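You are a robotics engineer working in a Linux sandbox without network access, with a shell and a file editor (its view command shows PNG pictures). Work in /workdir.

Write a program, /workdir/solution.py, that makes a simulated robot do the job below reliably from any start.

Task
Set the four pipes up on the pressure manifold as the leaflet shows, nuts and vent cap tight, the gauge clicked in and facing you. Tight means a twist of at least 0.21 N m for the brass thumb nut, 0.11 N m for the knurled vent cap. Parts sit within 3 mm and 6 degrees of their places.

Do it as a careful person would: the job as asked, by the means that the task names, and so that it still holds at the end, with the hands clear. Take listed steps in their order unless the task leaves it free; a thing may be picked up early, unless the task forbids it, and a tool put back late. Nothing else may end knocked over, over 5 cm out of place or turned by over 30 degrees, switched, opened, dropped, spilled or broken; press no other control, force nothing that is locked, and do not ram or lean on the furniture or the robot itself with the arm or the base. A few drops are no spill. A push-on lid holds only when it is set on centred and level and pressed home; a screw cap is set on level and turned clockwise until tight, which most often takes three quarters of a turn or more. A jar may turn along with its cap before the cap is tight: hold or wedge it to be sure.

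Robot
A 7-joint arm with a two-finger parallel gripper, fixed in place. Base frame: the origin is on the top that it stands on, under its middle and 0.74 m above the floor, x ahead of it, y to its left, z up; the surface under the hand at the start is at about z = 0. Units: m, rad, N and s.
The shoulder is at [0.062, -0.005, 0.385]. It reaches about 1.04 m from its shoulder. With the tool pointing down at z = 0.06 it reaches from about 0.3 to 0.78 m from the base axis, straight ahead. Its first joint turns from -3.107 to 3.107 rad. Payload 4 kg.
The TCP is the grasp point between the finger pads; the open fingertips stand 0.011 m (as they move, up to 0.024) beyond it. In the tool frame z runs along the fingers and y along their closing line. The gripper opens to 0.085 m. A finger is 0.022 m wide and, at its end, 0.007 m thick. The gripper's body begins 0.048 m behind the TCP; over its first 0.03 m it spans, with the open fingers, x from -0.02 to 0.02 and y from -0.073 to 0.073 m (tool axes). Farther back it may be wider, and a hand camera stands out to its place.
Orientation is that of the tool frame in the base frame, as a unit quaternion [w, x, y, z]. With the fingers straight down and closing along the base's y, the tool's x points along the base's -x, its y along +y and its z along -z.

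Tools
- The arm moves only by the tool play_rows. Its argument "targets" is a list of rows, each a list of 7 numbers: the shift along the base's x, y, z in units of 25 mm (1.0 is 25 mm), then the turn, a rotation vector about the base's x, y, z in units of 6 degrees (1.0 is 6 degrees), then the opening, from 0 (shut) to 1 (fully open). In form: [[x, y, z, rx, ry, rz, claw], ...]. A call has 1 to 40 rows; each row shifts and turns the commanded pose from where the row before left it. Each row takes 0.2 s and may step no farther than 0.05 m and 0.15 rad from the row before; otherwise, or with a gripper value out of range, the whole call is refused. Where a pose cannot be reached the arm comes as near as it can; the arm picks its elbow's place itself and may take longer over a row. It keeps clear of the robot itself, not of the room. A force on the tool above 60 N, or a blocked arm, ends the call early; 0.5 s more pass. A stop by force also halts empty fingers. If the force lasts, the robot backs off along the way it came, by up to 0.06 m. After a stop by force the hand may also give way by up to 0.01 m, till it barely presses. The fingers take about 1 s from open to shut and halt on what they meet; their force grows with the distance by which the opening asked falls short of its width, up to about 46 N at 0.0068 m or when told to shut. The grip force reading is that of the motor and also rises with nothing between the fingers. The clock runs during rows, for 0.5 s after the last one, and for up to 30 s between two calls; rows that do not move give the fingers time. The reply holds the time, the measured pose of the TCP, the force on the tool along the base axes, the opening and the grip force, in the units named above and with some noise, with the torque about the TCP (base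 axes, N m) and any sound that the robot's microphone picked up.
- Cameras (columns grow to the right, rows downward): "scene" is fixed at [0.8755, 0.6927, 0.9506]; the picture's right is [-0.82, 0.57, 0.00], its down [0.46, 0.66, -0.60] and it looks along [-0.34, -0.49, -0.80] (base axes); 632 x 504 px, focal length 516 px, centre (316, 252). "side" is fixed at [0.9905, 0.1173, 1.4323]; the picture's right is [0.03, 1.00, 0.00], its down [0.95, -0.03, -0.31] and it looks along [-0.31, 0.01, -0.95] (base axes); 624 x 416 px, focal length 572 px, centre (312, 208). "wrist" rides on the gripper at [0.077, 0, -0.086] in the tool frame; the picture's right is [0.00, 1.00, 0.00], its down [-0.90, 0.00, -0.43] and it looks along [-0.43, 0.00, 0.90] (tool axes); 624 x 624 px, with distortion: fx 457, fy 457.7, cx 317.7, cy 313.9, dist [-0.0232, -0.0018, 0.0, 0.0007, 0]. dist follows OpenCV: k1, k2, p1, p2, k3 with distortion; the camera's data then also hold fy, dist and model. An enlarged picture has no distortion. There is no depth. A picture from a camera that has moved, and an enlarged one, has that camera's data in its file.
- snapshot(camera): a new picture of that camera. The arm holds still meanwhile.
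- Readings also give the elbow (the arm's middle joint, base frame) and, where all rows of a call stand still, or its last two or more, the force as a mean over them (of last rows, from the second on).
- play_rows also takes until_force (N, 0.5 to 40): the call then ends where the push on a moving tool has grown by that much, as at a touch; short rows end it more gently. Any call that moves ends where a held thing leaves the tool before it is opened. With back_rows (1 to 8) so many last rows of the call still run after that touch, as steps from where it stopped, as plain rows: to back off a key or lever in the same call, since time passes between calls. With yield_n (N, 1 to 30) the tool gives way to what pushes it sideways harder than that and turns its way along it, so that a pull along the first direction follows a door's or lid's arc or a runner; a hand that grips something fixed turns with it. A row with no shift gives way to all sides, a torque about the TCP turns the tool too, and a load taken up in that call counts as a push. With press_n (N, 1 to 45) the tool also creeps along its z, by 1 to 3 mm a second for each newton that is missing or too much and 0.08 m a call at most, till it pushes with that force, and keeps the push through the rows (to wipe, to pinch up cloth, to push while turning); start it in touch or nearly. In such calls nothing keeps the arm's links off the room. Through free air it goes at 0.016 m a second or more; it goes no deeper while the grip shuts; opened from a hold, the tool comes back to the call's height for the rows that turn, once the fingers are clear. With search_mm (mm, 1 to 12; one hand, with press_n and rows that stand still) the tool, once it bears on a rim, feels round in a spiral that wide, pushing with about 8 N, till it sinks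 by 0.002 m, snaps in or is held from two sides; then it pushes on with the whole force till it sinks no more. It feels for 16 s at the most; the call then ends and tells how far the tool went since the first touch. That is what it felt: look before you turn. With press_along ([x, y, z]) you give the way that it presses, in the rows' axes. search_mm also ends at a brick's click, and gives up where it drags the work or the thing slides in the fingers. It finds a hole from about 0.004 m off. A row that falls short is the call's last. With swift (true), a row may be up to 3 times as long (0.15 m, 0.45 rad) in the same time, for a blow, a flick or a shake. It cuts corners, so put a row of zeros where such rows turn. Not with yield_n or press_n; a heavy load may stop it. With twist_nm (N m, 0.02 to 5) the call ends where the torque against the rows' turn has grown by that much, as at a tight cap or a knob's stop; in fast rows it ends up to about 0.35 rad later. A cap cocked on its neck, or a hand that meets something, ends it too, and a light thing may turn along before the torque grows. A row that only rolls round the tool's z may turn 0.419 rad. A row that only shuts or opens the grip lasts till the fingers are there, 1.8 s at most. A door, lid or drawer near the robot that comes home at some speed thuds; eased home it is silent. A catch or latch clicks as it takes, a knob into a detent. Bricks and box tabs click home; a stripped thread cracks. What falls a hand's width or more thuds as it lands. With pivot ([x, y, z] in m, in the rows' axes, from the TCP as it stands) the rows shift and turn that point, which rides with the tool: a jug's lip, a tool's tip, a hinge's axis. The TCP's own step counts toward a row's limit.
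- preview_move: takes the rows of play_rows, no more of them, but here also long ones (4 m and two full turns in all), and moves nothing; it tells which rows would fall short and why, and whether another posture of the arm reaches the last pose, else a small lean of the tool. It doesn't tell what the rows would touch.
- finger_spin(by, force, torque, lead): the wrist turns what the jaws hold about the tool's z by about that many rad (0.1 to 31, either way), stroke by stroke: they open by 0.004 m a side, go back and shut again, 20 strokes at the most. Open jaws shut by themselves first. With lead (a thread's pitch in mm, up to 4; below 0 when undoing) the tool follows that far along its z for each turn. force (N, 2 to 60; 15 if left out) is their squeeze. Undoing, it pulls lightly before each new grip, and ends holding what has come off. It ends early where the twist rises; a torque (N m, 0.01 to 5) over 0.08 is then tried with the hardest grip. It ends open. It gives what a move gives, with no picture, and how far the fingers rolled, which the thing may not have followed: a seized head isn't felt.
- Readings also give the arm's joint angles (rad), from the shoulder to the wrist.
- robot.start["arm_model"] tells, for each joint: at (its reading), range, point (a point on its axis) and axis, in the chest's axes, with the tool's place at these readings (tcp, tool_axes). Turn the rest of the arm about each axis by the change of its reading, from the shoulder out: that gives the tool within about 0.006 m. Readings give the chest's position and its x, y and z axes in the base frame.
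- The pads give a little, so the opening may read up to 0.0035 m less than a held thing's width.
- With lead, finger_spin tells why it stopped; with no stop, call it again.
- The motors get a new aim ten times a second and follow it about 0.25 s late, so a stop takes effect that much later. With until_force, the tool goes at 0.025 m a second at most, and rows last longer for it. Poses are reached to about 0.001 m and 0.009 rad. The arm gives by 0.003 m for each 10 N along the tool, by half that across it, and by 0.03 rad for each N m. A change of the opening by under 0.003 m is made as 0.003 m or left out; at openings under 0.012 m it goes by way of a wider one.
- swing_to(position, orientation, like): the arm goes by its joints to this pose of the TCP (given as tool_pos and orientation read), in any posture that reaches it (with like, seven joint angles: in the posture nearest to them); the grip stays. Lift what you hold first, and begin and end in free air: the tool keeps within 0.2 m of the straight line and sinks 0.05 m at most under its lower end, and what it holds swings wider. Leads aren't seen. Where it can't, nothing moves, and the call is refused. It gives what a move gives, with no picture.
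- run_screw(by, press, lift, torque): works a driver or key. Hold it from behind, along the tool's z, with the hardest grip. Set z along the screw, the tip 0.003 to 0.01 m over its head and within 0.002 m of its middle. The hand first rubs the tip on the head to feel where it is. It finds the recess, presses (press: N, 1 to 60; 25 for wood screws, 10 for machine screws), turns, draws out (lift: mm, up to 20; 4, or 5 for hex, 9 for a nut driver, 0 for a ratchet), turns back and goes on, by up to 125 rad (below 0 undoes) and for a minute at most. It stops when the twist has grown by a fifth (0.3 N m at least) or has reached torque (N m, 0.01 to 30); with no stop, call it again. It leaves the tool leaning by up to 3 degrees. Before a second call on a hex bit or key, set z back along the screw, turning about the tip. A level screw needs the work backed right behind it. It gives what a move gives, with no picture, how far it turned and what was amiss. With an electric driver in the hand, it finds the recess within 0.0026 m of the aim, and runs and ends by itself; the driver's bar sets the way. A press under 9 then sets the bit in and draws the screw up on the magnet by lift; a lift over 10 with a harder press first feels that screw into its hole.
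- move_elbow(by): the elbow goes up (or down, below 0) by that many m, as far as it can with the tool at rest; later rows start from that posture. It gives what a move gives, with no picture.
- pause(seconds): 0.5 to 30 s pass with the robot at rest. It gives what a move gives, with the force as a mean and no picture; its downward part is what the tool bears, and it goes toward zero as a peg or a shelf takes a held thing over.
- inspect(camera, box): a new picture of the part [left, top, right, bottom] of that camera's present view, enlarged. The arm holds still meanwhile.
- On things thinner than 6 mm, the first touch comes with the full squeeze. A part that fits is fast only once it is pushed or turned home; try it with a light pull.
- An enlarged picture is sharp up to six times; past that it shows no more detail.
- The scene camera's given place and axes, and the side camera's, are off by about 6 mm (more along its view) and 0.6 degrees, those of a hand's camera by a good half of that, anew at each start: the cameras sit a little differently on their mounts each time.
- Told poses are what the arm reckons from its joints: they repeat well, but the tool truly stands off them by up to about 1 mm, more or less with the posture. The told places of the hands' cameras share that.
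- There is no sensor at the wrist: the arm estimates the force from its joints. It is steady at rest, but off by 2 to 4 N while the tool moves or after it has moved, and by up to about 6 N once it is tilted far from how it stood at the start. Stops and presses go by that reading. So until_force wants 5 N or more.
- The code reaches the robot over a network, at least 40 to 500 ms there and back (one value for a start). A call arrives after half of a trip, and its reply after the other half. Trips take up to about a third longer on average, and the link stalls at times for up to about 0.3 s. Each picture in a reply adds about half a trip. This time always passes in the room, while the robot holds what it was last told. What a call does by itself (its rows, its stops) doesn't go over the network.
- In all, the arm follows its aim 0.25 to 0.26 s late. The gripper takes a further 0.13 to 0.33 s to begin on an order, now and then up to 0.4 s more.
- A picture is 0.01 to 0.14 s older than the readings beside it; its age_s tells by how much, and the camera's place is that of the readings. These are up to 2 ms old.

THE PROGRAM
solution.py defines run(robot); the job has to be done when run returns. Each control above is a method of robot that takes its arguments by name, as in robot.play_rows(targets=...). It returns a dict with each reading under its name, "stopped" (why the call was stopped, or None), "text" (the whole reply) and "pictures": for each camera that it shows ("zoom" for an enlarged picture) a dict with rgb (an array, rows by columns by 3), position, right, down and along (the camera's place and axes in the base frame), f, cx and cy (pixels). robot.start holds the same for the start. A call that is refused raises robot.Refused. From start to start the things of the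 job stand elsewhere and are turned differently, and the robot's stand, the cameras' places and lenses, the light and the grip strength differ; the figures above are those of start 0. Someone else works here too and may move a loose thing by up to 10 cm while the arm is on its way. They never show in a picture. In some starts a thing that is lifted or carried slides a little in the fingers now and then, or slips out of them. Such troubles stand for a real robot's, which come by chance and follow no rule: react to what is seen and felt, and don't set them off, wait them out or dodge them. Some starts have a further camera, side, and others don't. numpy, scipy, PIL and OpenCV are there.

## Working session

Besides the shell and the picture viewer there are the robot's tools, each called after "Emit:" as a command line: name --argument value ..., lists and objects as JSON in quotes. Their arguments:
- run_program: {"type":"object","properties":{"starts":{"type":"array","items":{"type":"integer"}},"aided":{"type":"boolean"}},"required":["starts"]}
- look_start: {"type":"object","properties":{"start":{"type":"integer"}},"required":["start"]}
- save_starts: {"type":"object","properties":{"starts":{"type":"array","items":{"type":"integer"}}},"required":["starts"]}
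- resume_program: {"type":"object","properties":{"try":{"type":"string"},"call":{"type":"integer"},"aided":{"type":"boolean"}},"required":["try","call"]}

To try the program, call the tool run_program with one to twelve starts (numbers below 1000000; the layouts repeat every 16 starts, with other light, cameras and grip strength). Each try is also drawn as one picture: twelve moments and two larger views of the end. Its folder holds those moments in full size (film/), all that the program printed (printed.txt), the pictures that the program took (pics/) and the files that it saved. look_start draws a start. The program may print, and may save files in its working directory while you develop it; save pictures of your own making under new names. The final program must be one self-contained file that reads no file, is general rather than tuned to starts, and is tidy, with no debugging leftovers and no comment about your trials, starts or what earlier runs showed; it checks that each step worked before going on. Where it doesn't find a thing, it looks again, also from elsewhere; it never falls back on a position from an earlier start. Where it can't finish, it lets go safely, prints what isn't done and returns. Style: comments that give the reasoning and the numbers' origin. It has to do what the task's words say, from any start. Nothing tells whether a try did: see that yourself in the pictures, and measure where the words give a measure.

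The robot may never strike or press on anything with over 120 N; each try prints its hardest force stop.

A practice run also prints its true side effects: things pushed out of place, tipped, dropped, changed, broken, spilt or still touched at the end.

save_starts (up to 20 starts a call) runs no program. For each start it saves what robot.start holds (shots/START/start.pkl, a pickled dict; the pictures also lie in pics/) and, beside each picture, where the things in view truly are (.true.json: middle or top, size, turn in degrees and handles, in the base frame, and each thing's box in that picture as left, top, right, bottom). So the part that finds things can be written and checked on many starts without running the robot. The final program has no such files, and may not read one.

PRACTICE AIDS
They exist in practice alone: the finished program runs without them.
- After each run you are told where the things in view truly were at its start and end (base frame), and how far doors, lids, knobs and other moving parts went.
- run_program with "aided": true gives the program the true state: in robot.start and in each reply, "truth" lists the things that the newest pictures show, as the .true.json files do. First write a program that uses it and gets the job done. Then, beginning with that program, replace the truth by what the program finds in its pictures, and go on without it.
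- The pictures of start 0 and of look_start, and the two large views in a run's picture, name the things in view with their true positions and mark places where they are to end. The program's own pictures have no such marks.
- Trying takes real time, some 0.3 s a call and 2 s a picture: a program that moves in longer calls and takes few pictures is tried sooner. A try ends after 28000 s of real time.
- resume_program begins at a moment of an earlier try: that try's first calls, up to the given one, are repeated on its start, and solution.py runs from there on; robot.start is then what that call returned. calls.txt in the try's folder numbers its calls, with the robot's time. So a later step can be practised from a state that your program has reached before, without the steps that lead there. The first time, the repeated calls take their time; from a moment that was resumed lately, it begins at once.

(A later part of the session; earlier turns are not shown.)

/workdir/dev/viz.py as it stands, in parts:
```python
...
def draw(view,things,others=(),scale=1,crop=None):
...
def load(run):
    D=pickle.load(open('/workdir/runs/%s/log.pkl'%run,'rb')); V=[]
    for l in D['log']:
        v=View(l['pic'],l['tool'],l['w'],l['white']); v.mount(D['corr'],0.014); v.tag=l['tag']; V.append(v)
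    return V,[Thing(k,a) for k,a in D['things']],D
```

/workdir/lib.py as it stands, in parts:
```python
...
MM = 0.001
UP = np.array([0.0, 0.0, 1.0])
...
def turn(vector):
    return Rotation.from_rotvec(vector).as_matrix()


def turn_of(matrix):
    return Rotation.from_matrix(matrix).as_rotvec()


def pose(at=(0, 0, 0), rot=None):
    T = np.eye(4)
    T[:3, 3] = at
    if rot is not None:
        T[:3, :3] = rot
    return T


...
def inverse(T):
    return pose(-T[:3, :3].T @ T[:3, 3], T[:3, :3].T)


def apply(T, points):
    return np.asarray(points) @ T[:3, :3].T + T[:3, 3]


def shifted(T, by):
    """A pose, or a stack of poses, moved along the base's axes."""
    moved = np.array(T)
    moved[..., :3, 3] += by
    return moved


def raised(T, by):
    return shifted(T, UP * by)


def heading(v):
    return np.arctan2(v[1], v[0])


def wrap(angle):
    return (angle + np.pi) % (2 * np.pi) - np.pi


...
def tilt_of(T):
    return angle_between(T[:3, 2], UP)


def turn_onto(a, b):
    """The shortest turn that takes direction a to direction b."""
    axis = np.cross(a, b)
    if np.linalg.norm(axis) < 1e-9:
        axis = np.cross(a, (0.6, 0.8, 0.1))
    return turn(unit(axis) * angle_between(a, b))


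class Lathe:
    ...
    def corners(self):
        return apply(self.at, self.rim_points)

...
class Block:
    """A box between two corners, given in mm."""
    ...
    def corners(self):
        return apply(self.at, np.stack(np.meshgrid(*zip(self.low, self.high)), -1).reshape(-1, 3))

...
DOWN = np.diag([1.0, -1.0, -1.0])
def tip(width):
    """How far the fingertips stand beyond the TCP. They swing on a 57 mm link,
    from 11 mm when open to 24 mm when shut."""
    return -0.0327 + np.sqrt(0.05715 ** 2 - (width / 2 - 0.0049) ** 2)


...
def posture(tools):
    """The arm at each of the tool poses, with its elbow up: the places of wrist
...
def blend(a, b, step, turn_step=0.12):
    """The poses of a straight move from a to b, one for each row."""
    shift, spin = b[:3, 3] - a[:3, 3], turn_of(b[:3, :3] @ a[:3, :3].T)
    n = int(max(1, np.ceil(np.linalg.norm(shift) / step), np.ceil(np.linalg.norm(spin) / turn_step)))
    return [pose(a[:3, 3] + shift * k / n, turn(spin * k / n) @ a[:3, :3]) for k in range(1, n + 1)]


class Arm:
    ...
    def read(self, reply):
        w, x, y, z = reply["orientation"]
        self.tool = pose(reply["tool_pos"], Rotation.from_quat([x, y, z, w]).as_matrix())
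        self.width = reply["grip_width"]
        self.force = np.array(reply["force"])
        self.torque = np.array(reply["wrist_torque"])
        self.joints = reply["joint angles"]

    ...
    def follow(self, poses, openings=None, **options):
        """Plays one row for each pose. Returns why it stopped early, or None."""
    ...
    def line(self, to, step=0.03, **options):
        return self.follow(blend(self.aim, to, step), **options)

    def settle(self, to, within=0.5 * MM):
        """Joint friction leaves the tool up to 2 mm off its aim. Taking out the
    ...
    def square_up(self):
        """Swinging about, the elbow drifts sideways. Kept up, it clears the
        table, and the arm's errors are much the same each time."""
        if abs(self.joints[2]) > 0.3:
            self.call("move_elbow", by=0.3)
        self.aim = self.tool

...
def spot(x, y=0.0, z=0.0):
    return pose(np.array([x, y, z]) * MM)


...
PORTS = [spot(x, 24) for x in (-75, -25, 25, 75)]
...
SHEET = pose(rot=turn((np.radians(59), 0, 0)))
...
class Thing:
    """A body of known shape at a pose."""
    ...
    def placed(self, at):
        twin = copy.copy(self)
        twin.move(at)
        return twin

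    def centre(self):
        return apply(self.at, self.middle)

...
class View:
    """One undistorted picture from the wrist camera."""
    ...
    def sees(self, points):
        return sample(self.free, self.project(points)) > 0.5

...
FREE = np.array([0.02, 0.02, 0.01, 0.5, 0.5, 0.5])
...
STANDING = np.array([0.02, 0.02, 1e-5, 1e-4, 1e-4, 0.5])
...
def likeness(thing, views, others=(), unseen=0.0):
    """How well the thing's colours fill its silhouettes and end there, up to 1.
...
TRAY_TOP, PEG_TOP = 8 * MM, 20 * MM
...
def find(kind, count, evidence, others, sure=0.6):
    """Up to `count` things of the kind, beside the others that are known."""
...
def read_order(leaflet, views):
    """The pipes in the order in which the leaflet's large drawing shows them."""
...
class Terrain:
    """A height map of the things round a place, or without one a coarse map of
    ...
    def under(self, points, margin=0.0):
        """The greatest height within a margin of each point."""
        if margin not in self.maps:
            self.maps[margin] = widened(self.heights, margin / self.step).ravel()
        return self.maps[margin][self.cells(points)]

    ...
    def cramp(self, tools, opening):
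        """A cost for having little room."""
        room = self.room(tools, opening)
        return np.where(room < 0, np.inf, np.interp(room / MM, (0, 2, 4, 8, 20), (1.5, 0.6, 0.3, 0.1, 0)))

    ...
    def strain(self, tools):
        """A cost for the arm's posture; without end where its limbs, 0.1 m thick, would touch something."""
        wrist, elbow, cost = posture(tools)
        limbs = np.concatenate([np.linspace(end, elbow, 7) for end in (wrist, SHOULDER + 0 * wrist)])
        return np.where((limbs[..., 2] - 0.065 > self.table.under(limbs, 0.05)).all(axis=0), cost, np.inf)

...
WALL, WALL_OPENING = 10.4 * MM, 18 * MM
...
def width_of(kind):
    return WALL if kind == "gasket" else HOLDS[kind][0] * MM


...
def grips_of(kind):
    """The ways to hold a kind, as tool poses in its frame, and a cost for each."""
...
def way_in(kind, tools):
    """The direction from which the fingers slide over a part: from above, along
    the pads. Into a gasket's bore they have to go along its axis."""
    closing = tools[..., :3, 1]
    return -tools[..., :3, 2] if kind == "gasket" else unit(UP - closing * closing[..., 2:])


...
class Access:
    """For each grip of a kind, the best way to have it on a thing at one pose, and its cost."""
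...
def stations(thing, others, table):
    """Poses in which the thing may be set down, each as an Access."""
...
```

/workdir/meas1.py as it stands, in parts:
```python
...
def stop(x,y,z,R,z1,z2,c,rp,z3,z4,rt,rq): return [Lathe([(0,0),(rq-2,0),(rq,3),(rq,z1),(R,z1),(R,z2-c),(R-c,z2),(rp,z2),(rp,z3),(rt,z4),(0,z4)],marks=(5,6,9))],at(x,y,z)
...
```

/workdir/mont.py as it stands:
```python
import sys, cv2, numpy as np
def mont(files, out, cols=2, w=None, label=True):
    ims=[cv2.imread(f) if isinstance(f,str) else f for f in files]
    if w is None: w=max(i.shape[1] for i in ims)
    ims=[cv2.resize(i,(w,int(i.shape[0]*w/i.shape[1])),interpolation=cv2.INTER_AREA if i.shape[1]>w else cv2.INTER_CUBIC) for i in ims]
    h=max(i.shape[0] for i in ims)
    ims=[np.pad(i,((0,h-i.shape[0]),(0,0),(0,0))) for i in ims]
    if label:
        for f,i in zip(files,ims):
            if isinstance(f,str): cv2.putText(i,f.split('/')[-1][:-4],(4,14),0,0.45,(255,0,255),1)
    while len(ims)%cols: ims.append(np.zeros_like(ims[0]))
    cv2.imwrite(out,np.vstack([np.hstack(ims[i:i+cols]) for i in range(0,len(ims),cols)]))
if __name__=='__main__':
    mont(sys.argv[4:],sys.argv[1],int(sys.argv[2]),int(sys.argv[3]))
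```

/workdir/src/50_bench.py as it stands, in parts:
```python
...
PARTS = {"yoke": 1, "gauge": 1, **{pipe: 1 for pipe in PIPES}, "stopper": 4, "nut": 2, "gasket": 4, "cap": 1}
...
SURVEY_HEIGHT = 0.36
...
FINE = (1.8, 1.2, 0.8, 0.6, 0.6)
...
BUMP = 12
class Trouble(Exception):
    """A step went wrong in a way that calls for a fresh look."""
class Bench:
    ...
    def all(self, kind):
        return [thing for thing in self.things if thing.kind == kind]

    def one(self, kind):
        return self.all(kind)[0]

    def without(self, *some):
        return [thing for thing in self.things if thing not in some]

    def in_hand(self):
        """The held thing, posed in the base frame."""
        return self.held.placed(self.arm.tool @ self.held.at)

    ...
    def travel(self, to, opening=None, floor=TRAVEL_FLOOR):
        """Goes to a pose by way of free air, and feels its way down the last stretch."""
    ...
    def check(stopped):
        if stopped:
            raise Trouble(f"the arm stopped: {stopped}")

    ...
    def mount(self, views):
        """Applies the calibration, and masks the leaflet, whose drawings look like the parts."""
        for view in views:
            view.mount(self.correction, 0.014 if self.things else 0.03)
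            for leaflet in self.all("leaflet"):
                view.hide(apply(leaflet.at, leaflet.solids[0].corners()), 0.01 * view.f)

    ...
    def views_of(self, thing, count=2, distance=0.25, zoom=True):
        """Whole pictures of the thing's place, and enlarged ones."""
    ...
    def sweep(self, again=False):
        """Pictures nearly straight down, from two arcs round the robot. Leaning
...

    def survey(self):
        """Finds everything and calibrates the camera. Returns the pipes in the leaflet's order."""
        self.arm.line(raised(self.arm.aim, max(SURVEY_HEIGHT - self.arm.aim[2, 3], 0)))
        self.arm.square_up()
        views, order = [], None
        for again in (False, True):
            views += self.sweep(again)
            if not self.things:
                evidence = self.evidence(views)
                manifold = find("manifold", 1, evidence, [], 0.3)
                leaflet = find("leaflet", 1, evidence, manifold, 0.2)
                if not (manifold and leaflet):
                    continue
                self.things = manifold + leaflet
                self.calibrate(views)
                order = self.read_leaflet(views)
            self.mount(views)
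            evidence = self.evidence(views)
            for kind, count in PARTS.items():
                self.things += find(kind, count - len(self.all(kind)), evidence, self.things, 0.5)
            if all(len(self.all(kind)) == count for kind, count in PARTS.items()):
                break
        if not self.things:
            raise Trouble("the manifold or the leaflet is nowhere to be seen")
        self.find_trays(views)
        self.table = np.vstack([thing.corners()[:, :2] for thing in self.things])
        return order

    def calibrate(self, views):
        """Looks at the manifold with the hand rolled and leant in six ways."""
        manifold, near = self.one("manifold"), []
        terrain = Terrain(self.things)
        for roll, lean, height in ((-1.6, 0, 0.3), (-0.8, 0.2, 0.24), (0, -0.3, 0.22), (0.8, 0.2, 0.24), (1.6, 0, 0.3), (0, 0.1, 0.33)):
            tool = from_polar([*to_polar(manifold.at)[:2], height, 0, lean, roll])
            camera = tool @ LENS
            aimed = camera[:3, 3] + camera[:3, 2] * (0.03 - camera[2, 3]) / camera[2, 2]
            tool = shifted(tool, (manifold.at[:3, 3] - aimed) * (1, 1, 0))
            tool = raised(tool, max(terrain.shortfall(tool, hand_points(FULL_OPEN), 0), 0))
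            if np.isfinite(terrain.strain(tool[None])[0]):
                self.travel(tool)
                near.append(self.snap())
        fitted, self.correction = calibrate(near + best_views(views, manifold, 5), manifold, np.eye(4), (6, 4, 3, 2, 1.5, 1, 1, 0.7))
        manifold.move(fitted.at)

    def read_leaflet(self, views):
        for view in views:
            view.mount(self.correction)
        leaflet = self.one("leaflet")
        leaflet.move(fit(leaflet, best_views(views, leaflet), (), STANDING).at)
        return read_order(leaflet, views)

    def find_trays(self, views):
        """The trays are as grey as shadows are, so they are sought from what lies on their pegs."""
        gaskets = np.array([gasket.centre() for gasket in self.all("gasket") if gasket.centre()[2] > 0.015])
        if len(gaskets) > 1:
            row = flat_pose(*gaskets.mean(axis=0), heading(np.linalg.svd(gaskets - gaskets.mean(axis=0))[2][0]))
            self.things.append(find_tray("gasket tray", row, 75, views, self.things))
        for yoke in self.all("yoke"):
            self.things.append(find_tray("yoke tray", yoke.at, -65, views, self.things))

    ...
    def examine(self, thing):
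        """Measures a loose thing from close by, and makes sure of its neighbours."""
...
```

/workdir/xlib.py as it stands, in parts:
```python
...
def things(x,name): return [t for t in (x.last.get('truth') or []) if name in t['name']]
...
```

```bash
cd /workdir && python3 - <<'E'
p='src/50_bench.py'; s=open(p).read()
a=s.index('    def survey(self):'); b=s.index('    def calibrate(self, views):')
s=s[:a]+'''    def survey(self):
        """Finds everything, and calibrates the camera."""
        self.arm.line(raised(self.arm.aim, max(SURVEY_HEIGHT - self.arm.aim[2, 3], 0)))
        self.arm.square_up()
        views = []
        for again in (False, True):
            views += self.sweep(again)
            if len(self.things) < 2:
                evidence = self.evidence(views)
                self.things = find("manifold", 1, evidence, [], 0.3)
                self.things += find("leaflet", 1, evidence, self.things, 0.2)
                if len(self.things) < 2:
                    continue
                self.calibrate(views)
            self.mount(views)
            evidence = self.evidence(views)
            for kind, count in PARTS.items():
                self.things += find(kind, count - len(self.all(kind)), evidence, self.things, 0.5)
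            if all(len(self.all(kind)) == count for kind, count in PARTS.items()):
                break
        if len(self.things) < 2:
            raise Trouble("the manifold or the leaflet is nowhere to be seen")
        self.find_trays(views)
        self.table = np.vstack([thing.corners()[:, :2] for thing in self.things])

'''+s[b:]
a=s.index('    def read_leaflet(self, views):'); b=s.index('    def find_trays')
s=s[:a]+'''    def read_leaflet(self):
        """The pipes in the order of the ports."""
        leaflet = self.one("leaflet")
        wide, _ = self.views_of(Thing("drawing", leaflet.at, [Block((-15, 55, 1), (190, 95, 2), None, SHEET)]), 2, zoom=False)
        for view in wide:
            view.mount(self.correction)
        leaflet.move(fit(leaflet, wide, self.without(leaflet), STANDING).at)
        return read_order(leaflet, wide)

'''+s[b:]
open(p,'w').write(s)
E
cat > src/60_hands.py <<'E'
# ---------------------------------------------------------------------------
# Handling: taking parts, and setting them down
# ---------------------------------------------------------------------------

# How far (m and rad, along the tool's axes) a part may sit from where it was
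# gripped. The pads centre it and keep it square to their closing line.
IN_HAND = np.array([3 * MM, 0.5 * MM, 3 * MM, 0.01, 0.15, 0.01])
# A force at which a part that is being set down has landed.
LANDED = 7


class Hands(Bench):
    def pick(self, thing, way):
        """Grips a thing that has just been examined, and lifts it clear."""
        arm, grip = self.arm, inverse(way.at) @ way.tool
        back = 0.03 * way_in(thing.kind, way.tool)
        thing.move(way.at)
        self.travel(shifted(way.tool, back + 0.01 * UP), way.opening)
        arm.settle(shifted(way.tool, back + 0.01 * UP), MM)
        # A last look, from a posture that shares the arm's errors with the grip itself.
        seen = fit(thing, [self.snap(thing)], self.without(thing), np.array([MM, MM, 0.3 * MM, 0.01, 0.01, 0.01]), FINE)
        if seen.support < 0.4:
            raise Trouble(f"the {thing.kind} is no longer where it was")
        thing.move(seen.at)
        tool = thing.at @ grip
        arm.line(shifted(tool, back))
        arm.settle(shifted(tool, back))
        self.check(arm.line(tool, 0.003, until_force=BUMP))
        arm.settle(tool, 0.8 * MM)
        arm.grip(0)
        # The pads give, so the width reads up to 3.5 mm low.
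        if not -4 * MM < arm.width - width_of(thing.kind) < 2.5 * MM:
            arm.grip(way.opening)
            raise Trouble(f"the fingers missed the {thing.kind}")
        self.things.remove(thing)
        self.held = thing
        at = inverse(arm.tool) @ thing.at
        thing.move(self.squared(thing.placed(at)))
        self.check(arm.line(shifted(tool, back), 0.006))
        self.look_in_hand()

    @staticmethod
    def squared(thing):
        """The pose in the tool's frame that the shutting pads give to a thing."""
        gauge = thing.kind == "gauge"
        axis, middle = thing.at[:3, 1 if gauge else 2], apply(thing.at, UP * 0.048 if gauge else thing.middle)
        rot = turn_onto(axis, axis * (1, 0, 1)) @ thing.at[:3, :3]
        if thing.kind == "yoke":
            rot = turn_onto(rot[:, 0], rot[:, 0] * (1, 0, 1)) @ rot
        aside = np.sign(middle[1]) * (18.5 * MM - WALL / 2 - 1.7 * MM) if thing.kind == "gasket" else 0
        return pose((middle[0], aside, middle[2]), rot) @ pose(-apply(inverse(thing.at), middle))

    def look_in_hand(self):
        """Measures how the held thing sits in the fingers, where it may have slid."""
        thing, tool = self.in_hand(), self.arm.tool
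        if self.arm.width < width_of(thing.kind) - 5 * MM:
            raise Trouble(f"the {thing.kind} has left the fingers")
        view, axes = self.snap(thing, 0.01), tool[:3, :3]
        seen = fit(thing, [view], (), IN_HAND, FINE, axes)
        if seen.support < 0.65:
            pivot = tool @ pose(UP * (tip(self.arm.width) - 0.008))
            guesses = [thing.placed(pivot @ pose(np.array([x, 0, z]) * MM, turn((0, lean, 0))) @ inverse(pivot) @ thing.at)
                       for x, z, lean in itertools.product((-5, 0, 5), (-4, 0, 4, 9), (-0.25, 0, 0.25))]
            guesses.sort(key=lambda guess: -likeness(guess, [view]))
            fits = [fit(guess, [view], (), IN_HAND, (4, 2.5) + FINE, axes) for guess in guesses[:5]]
            seen = max([seen] + fits, key=lambda each: each.support + 0.05 * (each is seen))
        self.held.support = seen.support
        if seen.support > 0.4:
            self.held.move(inverse(tool) @ seen.at)

    def hover(self, at, height):
        """Carries the held thing to a height over a pose and makes sure of the grip. Returns the tool pose for that pose."""
        self.travel(raised(at @ inverse(self.held.at), height))
        self.look_in_hand()
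        return at @ inverse(self.held.at)

    def let_go(self, opening, rise=0.04):
        """Opens the fingers and draws them off. Returns the thing, as it was left."""
        arm, thing = self.arm, self.held
        thing.move(self.in_hand().at)
        self.things.append(thing)
        self.held = None
        arm.aim = arm.tool
        arm.grip(opening)
        back = shifted(arm.aim, 0.03 * way_in(thing.kind, arm.aim))
        arm.follow(blend(arm.aim, back, 0.006) + blend(back, raised(back, rise - 0.03), 0.02))
        return thing

    def put_down(self, way):
        """Sets the held thing down at a station."""
        arm, depth = self.arm, 0.014 * (self.held.kind == "gauge" and tilt_of(way.at) < 0.1)
        tool = self.hover(way.at, depth + 0.012)
        arm.line(raised(tool, depth + 0.004))
        arm.settle(raised(tool, depth + 0.004))
        if arm.line(raised(tool, -0.7 * MM), 0.0015, until_force=LANDED) and arm.tool[2, 3] - tool[2, 3] > 4 * MM:
            arm.line(raised(arm.aim, 0.02))
            raise Trouble(f"the {self.held.kind} met something on its way down")
        self.let_go(way.opening)

    def set_aside(self):
        """Gets rid of the held thing, in whatever grip it is."""
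        stops = stations(self.held, inverse(self.held.at)[None], self.things, self.table)
        best = min(stops, key=lambda stop: stop.costs[0], default=None)
        if best is None or not np.isfinite(best.costs[0]):
            raise Trouble(f"there is nowhere to put the {self.held.kind}")
        self.put_down(best.way(0))

    def fetch(self, thing, goal):
        """Takes the thing in a grip that suits its goal. Returns the Way to leave it there."""
        for _ in range(5):
            self.examine(thing)
            move = plan(thing, goal, self.without(thing), self.table)
            if not move:
                raise Trouble(f"there is no room to grip the {thing.kind}")
            take, leave, at_goal = move
            self.pick(thing, take)
            if at_goal:
                return leave
            self.put_down(leave)
        raise Trouble(f"the {thing.kind} won't come into a grip that suits")
E
cat > src/65_gasket.py <<'E'
# ---------------------------------------------------------------------------
# Getting a gasket off its peg
# ---------------------------------------------------------------------------

# A gasket lies on a ledge, 12 mm over the tray, round a boss that fills its
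# bore. One pad presses 1.5 mm into its rim, lifts that side over the boss and
# pushes it off. These are the pad's places: ahead of the rim, and its tip's
# height over the gasket's underside (mm).
FLICK = ((-2, -4), (1.5, -4), (4.5, 5), (36, 5))
FLICK_OPENING = 0.052


def on_peg(gasket):
    return gasket.centre()[2] > 0.018 and min(tilt_of(gasket.at), np.pi - tilt_of(gasket.at)) < 0.2


def flicks(gasket, others):
    """Ways to push the gasket off its peg, the best first: each is the tool
    poses for FLICK and the pose in which the gasket should land."""
    terrain, found = Terrain(others, gasket.centre()), []
    foot = gasket.centre() - UP * 1.5 * MM
    for yaw in np.radians(np.arange(0, 360, 15)):
        push = pose(foot, turn(UP * yaw))
        # It lands with its front on the tray and its back on the ledge.
        landing = push @ pose((0.031, 0, -0.006), turn((0, 0.35, 0)))
        spots = apply(push, [(0.033 + r * np.cos(a), r * np.sin(a), 0) for r in (0, 0.011, 0.022) for a in np.linspace(-2, 2, 13)])
        if terrain.under(spots, 2 * MM).max() > 0.012:
            continue
        cost = Access("gasket", grips_of("gasket")[0], landing, terrain).costs.min() + 0.5 * np.ptp(terrain.under(spots)) / TRAY_TOP
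        for side, lean in itertools.product((-1, 1), (0, 0.12, -0.12, 0.24, -0.24)):
            # The hand may lean along the pad's face, where the arm's reach calls for it.
            rot = turn((lean, 0, 0)) @ turn(UP * side * np.pi / 2) @ DOWN
            tools = np.array([push @ pose(np.array([x - 18.5, 0, z]) * MM + (FLICK_OPENING / 2, 0, 0) - rot[:, 2] * tip(FLICK_OPENING), rot)
                              for x, z in FLICK])
            swept = np.array([tools[0], tools[2], *blend(tools[2], tools[3], 0.011)])
            total = (cost + 3 * abs(lean) + (terrain.strain(swept) + 0.3 * posture(raised(swept, 0.13))[2]).max()
                     + terrain.cramp(raised(swept, 1.5 * MM), FLICK_OPENING).max())
            if np.isfinite(total):
                found.append((total, tools, landing))
    return [each[1:] for each in sorted(found, key=lambda each: each[0])]
E
cat > src/70_job.py <<'E'
# ---------------------------------------------------------------------------
# The job
# ---------------------------------------------------------------------------

class Job(Hands):
    def flick(self, gasket):
        """Pushes a gasket off its peg."""
        arm, ways = self.arm, flicks(gasket, self.without(gasket))
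        if not ways:
            raise Trouble("there is no room at the gasket's peg")
        tools, landing = ways[0]
        self.travel(raised(tools[0], 0.035), FLICK_OPENING)
        arm.settle(raised(tools[0], 0.035), MM)
        seen = fit(gasket, [self.snap(gasket)], self.without(gasket), np.array([MM, MM, 0.3 * MM, 0.01, 0.01, 0.01]), FINE)
        if seen.support < 0.4:
            raise Trouble("the gasket is no longer where it was")
        start, pressed, lifted, end = shifted(tools, seen.centre() - gasket.centre())
        self.check(arm.line(start, 0.004, until_force=BUMP))
        arm.settle(start, 0.4 * MM)
        gasket.move(landing)
        self.check(arm.follow(blend(start, pressed, MM) + blend(pressed, lifted, MM) + blend(lifted, end, 0.003)))
        arm.line(raised(end, 0.03))
E
cat > dev/log.py <<'E'
# ---- dev logging ----
import pickle,time
LOG=[]; CALLS=[0]
def P(*a): print('[%d %.0fs]'%(CALLS[0],CLOCK[0]),*a,flush=True)
CLOCK=[0]; TRUTH={}
def mm(v,d=1): return np.round(np.asarray(v)*1e3,d).tolist()
def dg(v,d=1): return np.round(np.degrees(v),d).tolist()
def instrument(b,first=0):
    CALLS[0]=first
    call=b.arm.call
    def call2(name,**k):
        r=call(name,**k); CALLS[0]+=1; CLOCK[0]=r.get('clock',CLOCK[0])
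        if r.get('truth'): TRUTH['now']=r['truth']
        if r.get('stopped'): P('  STOP',name,r['stopped'][:110],'F',np.round(b.arm.force,1).tolist())
        snd=r.get('sound') or r.get('sounds') or r.get('heard')
        if snd: P('  SOUND',snd)
        return r
    b.arm.call=call2
    snap=b.snap
    def snap2(*a,**k):
        v=snap(*a,**k); LOG.append(dict(call=CALLS[0],tool=v.tool,w=v.width,white=v.white,q=b.arm.joints,corr=b.correction,state=state(b))); return v
    b.snap=snap2
def state(b): return dict(things=[(t.kind,t.at,t.seated) for t in b.things],held=b.held and (b.held.kind,b.held.at),corr=b.correction,table=b.table is not None and cv2.convexHull(np.float32(b.table))[:,0],white=b.whole.white,opening=b.arm.opening,aim=b.arm.aim)
STATES={}
def checkpoint(b,name):
    STATES[CALLS[0]]=state(b); P('== checkpoint',name)
def restore(b,st):
    b.things=[]
    for k,a,s in st['things']: t=Thing(k,np.array(a)); t.seated=s; b.things.append(t)
    b.held=st['held'] and Thing(st['held'][0],np.array(st['held'][1])); b.correction=np.array(st['corr']); b.table=np.array(st['table']); b.whole.white=np.float32(st['white']); b.arm.opening=st['opening']; b.arm.aim=np.array(st['aim'])
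def save(): pickle.dump(dict(log=LOG,states=STATES),open('log.pkl','wb'))
def err(t):
    tt=[x for x in TRUTH.get('now') or [] if t.kind.split()[0] in x['name']]
    if not tt: return ''
    x=min(tt,key=lambda x:np.linalg.norm(x['centre']-t.centre())); return 'err %s tilt %s'%(mm(t.centre()-x['centre']),x.get('tilt'))
def wrap_method(cls,name,after):
    f=getattr(cls,name)
    def g(self,*a,**k):
        r=f(self,*a,**k); after(self,r,*a); return r
    setattr(cls,name,g)
_fit=fit; LASTFIT=[None]
def fit(*a,**k):
    r=_fit(*a,**k); LASTFIT[0]=r; return r
wrap_method(Bench,'examine',lambda b,r,t:P('examined',t.kind,mm(t.centre()),'tilt',dg(tilt_of(t.at)),err(t)))
wrap_method(Bench,'find_again',lambda b,r,t:P('FOUND AGAIN',t.kind,mm(t.centre()),'tilt',dg(tilt_of(t.at)),err(t)))
_lih=Hands.look_in_hand
def lih(self):
    a=self.held.placed(self.held.at); _lih(self); h=self.held
    P('  in hand',h.kind,'w',mm(self.arm.width),'moved',mm(h.centre()-a.centre()),dg(turn_of(h.at[:3,:3]@a.at[:3,:3].T)),'sup %.2f'%h.support)
Hands.look_in_hand=lih
_track=Bench.track
def track(self,t,v):
    a=t.at; r=_track(self,t,v)
    if t.kind=='manifold' or np.abs(t.at-a).max()>0.002: P('  track',t.kind,mm((t.at-a)[:2,3]),dg(wrap(heading(t.at[:3,0])-heading(a[:3,0])),2),'sup %.2f'%r)
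    return r
Bench.track=track
_plan=plan
def plan(t,*a):
    r=_plan(t,*a)
    P('  plan',t.kind,r and 'lean %.0f gap %.1f > lean %.0f %s cost %.2f'%(180-dg(tilt_of(r[0].tool)),(r[0].opening-width_of(t.kind))*500,180-dg(tilt_of(r[1].tool)),'goal' if r[2] else 'station %s tilt %.0f'%(mm(r[1].at[:3,3],0),dg(tilt_of(r[1].at))),plan.cost)); return r
E
cat > build.py <<'E'
import sys,glob,pickle
import numpy as np
# build.py [dev tail [RUN CALL]]: src/*.py -> lib.py and solution.py (+ dev/log.py + tail; with RUN CALL the logged state is embedded)
parts=[open(f).read().rstrip()+'\n' for f in sorted(glob.glob('/workdir/src/*.py'))]
text='\n\n'.join(parts)
open('/workdir/lib.py','w').write(text)
def plain(x):
    if isinstance(x,np.ndarray): return x.tolist()
    if isinstance(x,dict): return {k:plain(v) for k,v in x.items()}
    if isinstance(x,(list,tuple)): return [plain(v) for v in x]
    return x.item() if isinstance(x,np.generic) else x
if len(sys.argv)>1:
    text+='\n\n'+open('/workdir/dev/log.py').read()
    if len(sys.argv)>2:
        st=pickle.load(open('/workdir/runs/%s/log.pkl'%sys.argv[2],'rb'))['states'][int(sys.argv[3])]
        text+='\nRESUME=(%s,%r)\n'%(sys.argv[3],plain(st))
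    else: text+='\nRESUME=None\n'
    text+='\n\n'+open(sys.argv[1]).read()
open('/workdir/solution.py','w').write(text)
E
cat > dev/t_gasket.py <<'E'
def run(robot):
    b=Job(robot); instrument(b,RESUME[0] if RESUME else 0)
    try:
        if RESUME: restore(b,RESUME[1])
        else:
            b.survey(); P('found',collections.Counter(t.kind.split()[-1] for t in b.things).most_common(),b.read_leaflet()); checkpoint(b,'survey')
        for i,g in enumerate(b.all('gasket')):
            b.examine(g); b.flick(g); checkpoint(b,'flicked')
            goal=b.one('manifold').at@PORTS[i]@spot(0,0,41.5)
            way=b.fetch(g,goal); checkpoint(b,'held')
            twin=inverse(goal)@way.at
            tool=b.hover(way.at,0.015); b.track(b.one('manifold'),[b.snap()])
            goal=b.one('manifold').at@PORTS[i]@spot(0,0,41.5); tool=goal@twin@inverse(b.held.at)
            b.arm.line(raised(tool,0.002)); b.arm.settle(raised(tool,0.002)); b.arm.line(tool)
            t=b.let_go(0.017); t.move(b.one('manifold').at@PORTS[i]@spot(0,0,20))
            v=b.snap(t,0.02); s=fit(t,[v],b.without(t),FREE,(4,2.5)+FINE); P('placed',mm(apply(inverse(t.at),s.centre())),dg(tilt_of(s.at)),'%.2f %.2f'%(s.support,likeness(t,[v],b.without(t))),err(t)); t.seated=True
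            checkpoint(b,'placed')
    except Trouble as e: P('TROUBLE',e)
    finally: save()
E
python3 build.py dev/t_gasket.py; python3 -c "import solution"
```

```text
(no output)
```

Emit:
run_program --starts '[0]' --aided true

```text
start 0: the program ran to its end; ended at 578 s after 441 calls; force stops 0; side effects: hm specimens is still touched; picture: runs/027_start0/film.png
truly, at the start (base frame, m): pressure manifold middle [0.507, 0.24, 0.077], turned 90.0 degrees; flat gasket middle [0.605, 0.015, 0.022], turned 90.0 degrees; blue test pipe middle [0.41, -0.096, 0.053], turned 16.0 degrees; brass stopper middle [0.648, -0.236, 0.02], turned 160.0 degrees; flat gasket middle [0.535, 0.015, 0.022], turned 90.0 degrees; green test pipe middle [0.429, -0.226, 0.045], turned 55.0 degrees; brass stopper middle [0.535, -0.06, 0.028], turned 90.0 degrees; flat gasket middle [0.465, 0.015, 0.022], turned 90.0 degrees; black test pipe middle [0.514, -0.256, 0.045], turned 76.0 degrees; brass stopper middle [0.473, -0.11, 0.028], turned 39.0 degrees; flat gasket middle [0.395, 0.015, 0.022], turned 90.0 degrees; yellow test pipe middle [0.289, -0.096, 0.015], turned 92.0 degrees; brass stopper middle [0.616, 0.118, 0.02], turned -135.0 degrees; clamp yoke middle [0.526, 0.494, 0.025], turned -178.0 degrees; brass thumb nut middle [0.534, 0.412, 0.008], turned -18.0 degrees; brass thumb nut middle [0.53, 0.545, 0.016], turned -176.0 degrees
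truly, at the end (base frame, m): pressure manifold middle [0.507, 0.24, 0.077], turned 90.0 degrees; flat gasket middle [0.484, 0.212, 0.036], turned 164.0 degrees; blue test pipe middle [0.424, -0.08, 0.053], turned 10.0 degrees; brass stopper middle [0.648, -0.236, 0.02], turned 160.0 degrees; flat gasket middle [0.401, 0.022, 0.022], turned -35.0 degrees; green test pipe middle [0.429, -0.226, 0.045], turned 55.0 degrees; brass stopper middle [0.557, -0.062, 0.028], turned 84.0 degrees; flat gasket middle [0.495, -0.003, 0.016], turned 49.0 degrees; black test pipe middle [0.514, -0.256, 0.045], turned 76.0 degrees; brass stopper middle [0.486, -0.099, 0.028], turned 34.0 degrees; flat gasket middle [0.423, 0.032, 0.023], turned 92.0 degrees; yellow test pipe middle [0.289, -0.096, 0.015], turned 92.0 degrees; brass stopper middle [0.616, 0.118, 0.02], turned -135.0 degrees; clamp yoke middle [0.526, 0.494, 0.025], turned -178.0 degrees; brass thumb nut middle [0.534, 0.412, 0.008], turned -18.0 degrees; brass thumb nut middle [0.53, 0.545, 0.016], turned -176.0 degrees
 tray [-1.7, -0.6] 0.27 sup 0.87
[148 196s] examined gasket [504.1, 16.9, 16.1] tilt 22.3 err [0.1, -0.1, 0.1] tilt 22
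[148 196s]   plan gasket lean 22 gap 3.8 > lean 0 goal cost 0.64
[159 213s]   in hand gasket w 10.1 moved [2.3, 0.4, -5.4] [-0.0, 4.0, 0.0] sup 0.50
[159 213s] == checkpoint held
[163 223s]   in hand gasket w 10.1 moved [-3.3, 1.2, 5.7] [-0.0, -5.9, -0.0] sup 0.68
[164 223s]   track manifold [0.3, -0.1] 0.01 sup 0.66
[169 228s] placed [-0.2, 0.3, -0.7] 2.9 0.25 -0.99 err [-2.2, 2.2, -62.1] tilt 1
[169 228s] == checkpoint placed
[177 236s] examined gasket [602.7, 14.1, 21.5] tilt 0.1 err [-0.3, -0.9, -0.5] tilt 0
[188 257s] == checkpoint flicked
[198 267s]   track gasket tray [0.7, 0.7] -0.27 sup 0.69
[198 267s] examined gasket [608.8, -14.6, 16.0] tilt 22.6 err [-0.2, -0.6, -1.0] tilt 23
[198 267s]   plan gasket lean 23 gap 3.8 > lean 0 goal cost 0.59
[215 290s]   in hand gasket w 10.1 moved [0.0, 0.0, 0.0] [0.0, 0.0, 0.0] sup 0.26
[215 290s] == checkpoint held
[219 299s]   in hand gasket w 10.1 moved [0.0, 0.0, 0.0] [0.0, 0.0, 0.0] sup 0.28
[220 299s]   track manifold [-0.3, -0.1] -0.01 sup 0.65
[225 304s] placed [-0.2, -0.6, 4.1] 4.1 0.33 -0.21 err [-1.2, 2.1, -14.1] tilt 33
[225 304s] == checkpoint placed
[234 313s] examined gasket [462.4, 13.4, 22.0] tilt 0.1 err [-0.6, -0.6, -0.0] tilt 0
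[246 334s] == checkpoint flicked
[255 342s]   track gasket tray [1.9, -1.2] -0.24 sup 0.65
[255 342s] examined gasket [473.3, -16.3, 16.4] tilt 22.6 err [-0.7, -0.3, -0.6] tilt 23
[255 342s]   plan gasket lean 23 gap 3.8 > lean 0 goal cost 0.58
[268 360s]   in hand gasket w 10.1 moved [2.5, 0.6, -9.6] [0.0, 3.8, -0.0] sup 0.44
[268 360s] == checkpoint held
[272 370s]   in hand gasket w 10.1 moved [-0.8, -0.0, 0.6] [-0.0, -2.3, 0.0] sup 0.61
[273 370s]   track manifold [-0.0, -0.8] -0.15 sup 0.51
[282 381s] placed [-0.0, 0.5, -0.7] 2.8 0.25 -1.00 err [0.2, 7.4, -44.1] tilt 5
[282 381s] == checkpoint placed
[290 388s] examined gasket [395.7, 12.0, 21.9] tilt 0.2 err [-0.3, 0.0, -0.1] tilt 0
[299 410s] == checkpoint flicked
[309 419s]   track gasket tray [-0.0, 1.2] 0.8 sup 0.02
[323 442s] FOUND AGAIN stopper [556.6, -61.7, 26.8] tilt 0.1 err [-0.4, 0.3, -1.2] tilt 0
[425 542s] FOUND AGAIN stopper [485.5, -99.3, 27.7] tilt 4.3 err [-0.5, -0.3, -0.3] tilt 4
[425 542s] examined gasket [423.0, 31.6, 22.8] tilt 11.9 err [0.0, -0.4, -0.2] tilt 12
[425 542s]   plan gasket lean 12 gap 3.8 > lean 0 goal cost 0.17
[441 578s] TROUBLE the fingers missed the gasket
```

```bash
cd /workdir; cat runs/027_start0/printed.txt | head -12; grep -n "track gasket tray" runs/027_start0/printed.txt; sed -n '148,170p;290,309p' runs/027_start0/calls.txt | tr '\n' ';'
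```

```text
[113 150s] found [('pipe', 4), ('stopper', 4), ('gasket', 4), ('nut', 2), ('tray', 2), ('manifold', 1), ('leaflet', 1), ('yoke', 1), ('gauge', 1), ('cap', 1)] ['blue pipe', 'green pipe', 'black pipe', 'yellow pipe']
[113 150s] == checkpoint survey
[122 160s] examined gasket [534.7, 14.4, 21.7] tilt 0.2 err [-0.3, -0.6, -0.3] tilt 0
[130 180s] == checkpoint flicked
[140 189s]   track gasket tray [-1.7, -0.6] 0.27 sup 0.87
[148 196s] examined gasket [504.1, 16.9, 16.1] tilt 22.3 err [0.1, -0.1, 0.1] tilt 22
[148 196s]   plan gasket lean 22 gap 3.8 > lean 0 goal cost 0.64
[159 213s]   in hand gasket w 10.1 moved [2.3, 0.4, -5.4] [-0.0, 4.0, 0.0] sup 0.50
[159 213s] == checkpoint held
[163 223s]   in hand gasket w 10.1 moved [-3.3, 1.2, 5.7] [-0.0, -5.9, -0.0] sup 0.68
[164 223s]   track manifold [0.3, -0.1] 0.01 sup 0.66
[169 228s] placed [-0.2, 0.3, -0.7] 2.9 0.25 -0.99 err [-2.2, 2.2, -62.1] tilt 1
5:[140 189s]   track gasket tray [-1.7, -0.6] 0.27 sup 0.87
16:[198 267s]   track gasket tray [0.7, 0.7] -0.27 sup 0.69
27:[255 342s]   track gasket tray [1.9, -1.2] -0.24 sup 0.65
38:[309 419s]   track gasket tray [-0.0, 1.2] 0.8 sup 0.02
148 196.6 s inspect;149 197.2 s preview_move;150 200.4 s play_rows;151 204.1 s play_rows;152 204.2 s inspect;153 205.0 s play_rows;154 206.3 s play_rows;155 207.5 s play_rows;156 210.1 s play_rows;157 211.5 s play_rows;158 213.1 s play_rows;159 213.2 s inspect;160 213.4 s preview_move;161 217.9 s play_rows;162 223.3 s play_rows;163 223.5 s inspect;164 223.7 s inspect;165 224.7 s play_rows;166 225.5 s play_rows;167 226.5 s play_rows;168 228.3 s play_rows;169 228.4 s inspect;170 228.7 s preview_move;290 388.6 s inspect;291 389.6 s preview_move;292 395.0 s play_rows;293 397.9 s play_rows;294 398.0 s inspect;295 400.5 s play_rows;296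 401.8 s play_rows;297 402.9 s play_rows;298 408.6 s play_rows;299 409.6 s play_rows;300 409.8 s preview_move;301 411.8 s play_rows;302 412.7 s move_elbow;303 413.8 s play_rows;304 413.9 s inspect;305 414.1 s inspect;306 414.3 s preview_move;307 418.9 s play_rows;308 419.0 s inspect;309 419.2 s inspect;
```

View /workdir/runs/027_start0/film.png

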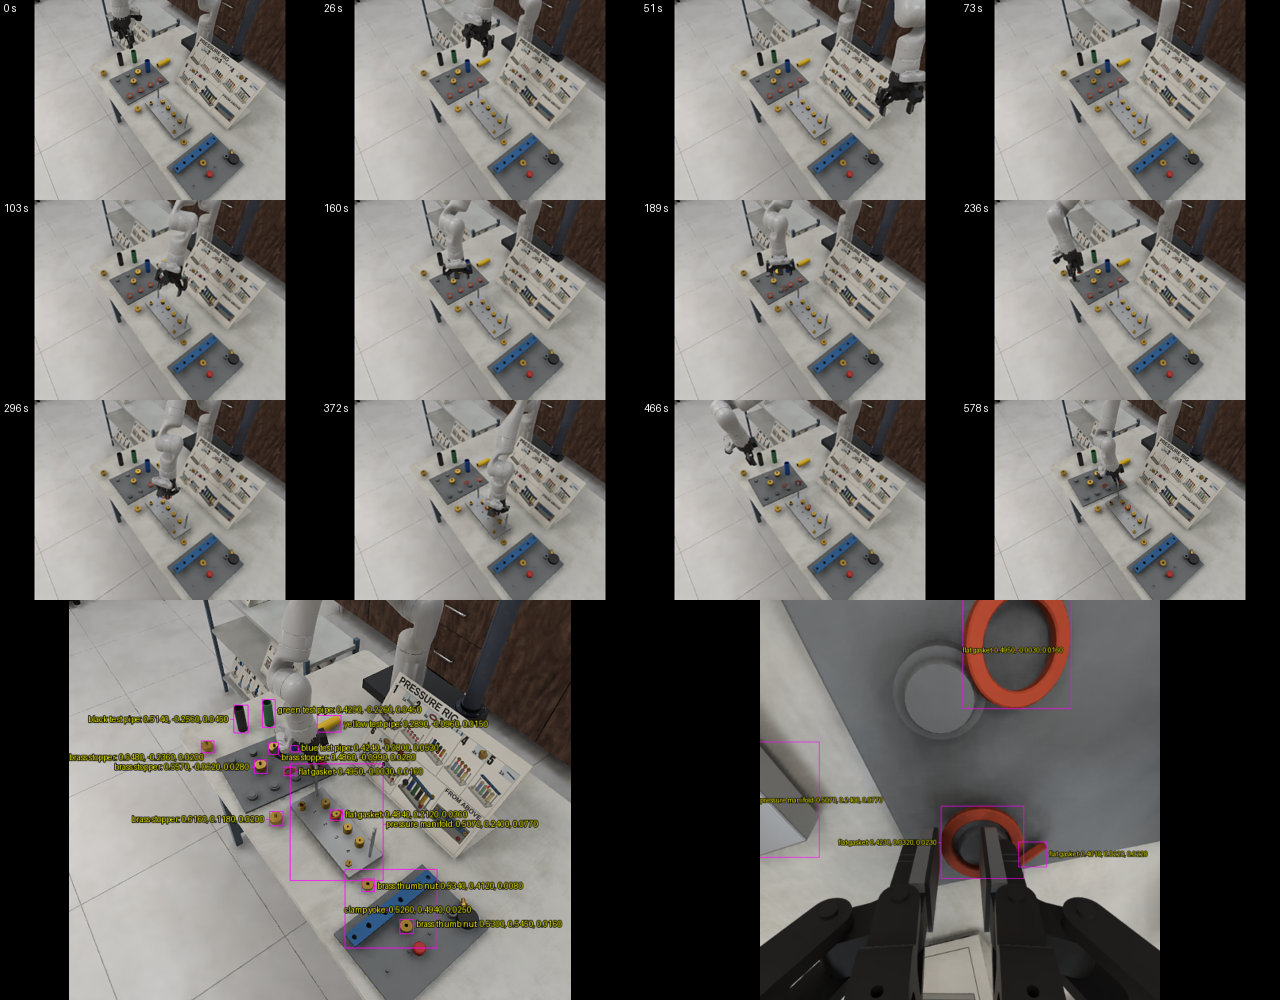

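```bash
cd /workdir && cat >> dev/viz.py <<'E'
import json
from PIL import Image
def logged(run):
    D=pickle.load(open('/workdir/runs/%s/log.pkl'%run,'rb')); return {l['call']:l for l in D['log']},D['states']
def things_of(st):
    K=[]
    for k,a,s in st['things']: t=Thing(k,np.array(a)); t.seated=s; K.append(t)
    return K
def view_of(run,l):
    f='/workdir/runs/%s/pics/%03d_zoom'%(run,l['call']); p=json.load(open(f+'.json')); p['rgb']=np.array(Image.open(f+'.png').convert('RGB'))
    v=View(p,l['tool'],l['w'],l['white']); v.mount(l['corr'],0.014)
    K=things_of(l['state']); h=l['state']['held']
    return v,K,h and Thing(h[0],l['tool']@h[1])
E
cat > dev/see.py <<'E'
# see.py RUN cols width call...  : logged pictures with the outlines known at the time
import sys; sys.path[:0]=['/workdir','/workdir/dev']
from viz import *
run=sys.argv[1]; L,S=logged(run); ims=[]
for c in sys.argv[4:]:
    c=min(L,key=lambda k:abs(k-int(c))); v,K,h=view_of(run,L[c]); K=[t for t in K if t.kind!='leaflet']+([h] if h else [])
    im=draw(v,[t for t in K if v.sees(t.corners()).any()],K); cv2.putText(im,str(c),(8,28),0,0.9,(0,255,255),2); ims.append(im)
mont(ims,'/workdir/dbg/a.png',int(sys.argv[2]),int(sys.argv[3]))
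E
python3 dev/see.py 027_start0 4 450 152 159 163 169 215 219 225 268 272 282 294 304
```

```text
Traceback (most recent call last):
  File "/workdir/dev/see.py", line 6, in <module>
    c=min(L,key=lambda k:abs(k-int(c))); v,K,h=view_of(run,L[c]); K=[t for t in K if t.kind!='leaflet']+([h] if h else [])
                                               ~~~~~~~^^^^^^^^^^
  File "/workdir/dev/viz.py", line 44, in view_of
    f='/workdir/runs/%s/pics/%03d_zoom'%(run,l['call']); p=json.load(open(f+'.json')); p['rgb']=np.array(Image.open(f+'.png').convert('RGB'))
                                                                     ~~~~^^^^^^^^^^^
FileNotFoundError: [Errno 2] No such file or directory: '/workdir/runs/027_start0/pics/152_zoom.json'
```

View /workdir/dbg/a.png

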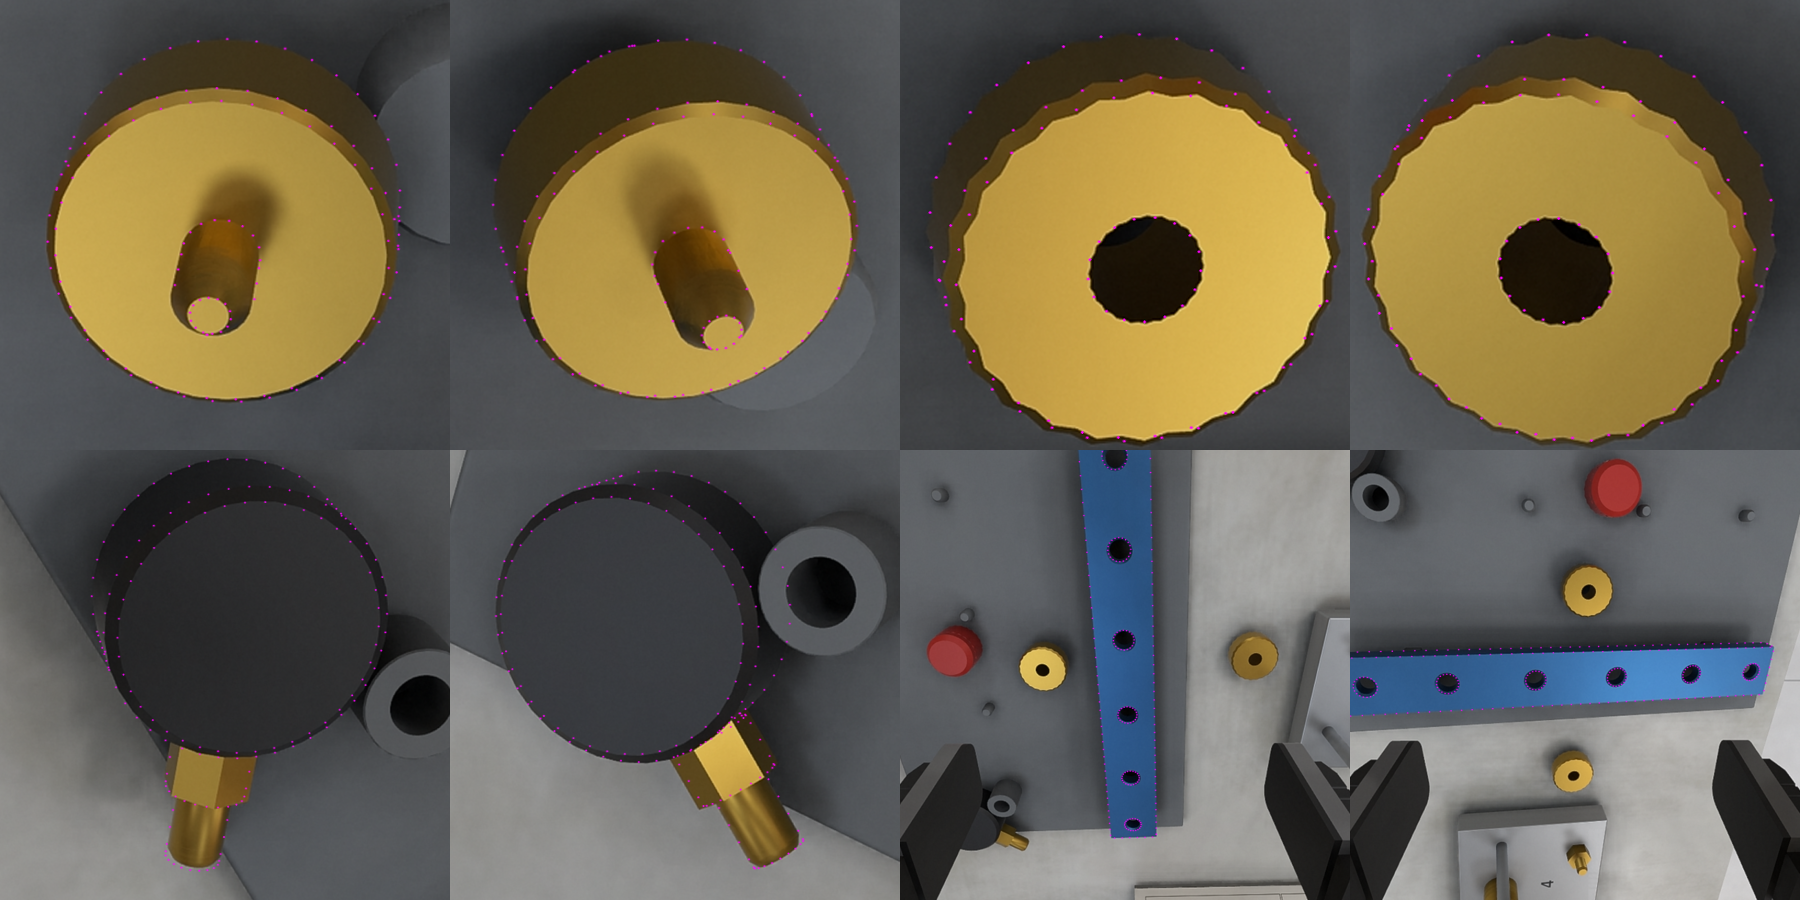

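```bash
cd /workdir && ls runs/027_start0/pics | grep zoom.png | sed -n '30,44p' | tr '\n' ' '; python3 - <<'E'
p='dev/viz.py'; s=open(p).read()
s=s.replace("return {l['call']:l for l in D['log']},D['states']","""F=sorted(glob.glob('/workdir/runs/%s/pics/*_zoom.json'%run),key=lambda f:int(f.split('/')[-1].split('_')[0]))
    for l,f in zip(D['log'][::-1],F[::-1]): l['file']=f[:-5]
    return {l['call']:l for l in D['log']},D['states']""").replace("D=pickle.load(open('/workdir/runs/%s/log.pkl'%run,'rb')); F=","D=pickle.load(open('/workdir/runs/%s/log.pkl'%run,'rb')); F=")
s=s.replace("f='/workdir/runs/%s/pics/%03d_zoom'%(run,l['call']);","f=l['file'];").replace("import json\n","import json,glob\n")
open(p,'w').write(s)
E
python3 dev/see.py 027_start0 4 450 152 159 163 169 215 219 225 268 272 282 294 304
```

```text
119_zoom.png 124_zoom.png 128_zoom.png 131_zoom.png 136_zoom.png 137_zoom.png 141_zoom.png 142_zoom.png 147_zoom.png 157_zoom.png 158_zoom.png 162_zoom.png 163_zoom.png 166_zoom.png 167_zoom.png 
```

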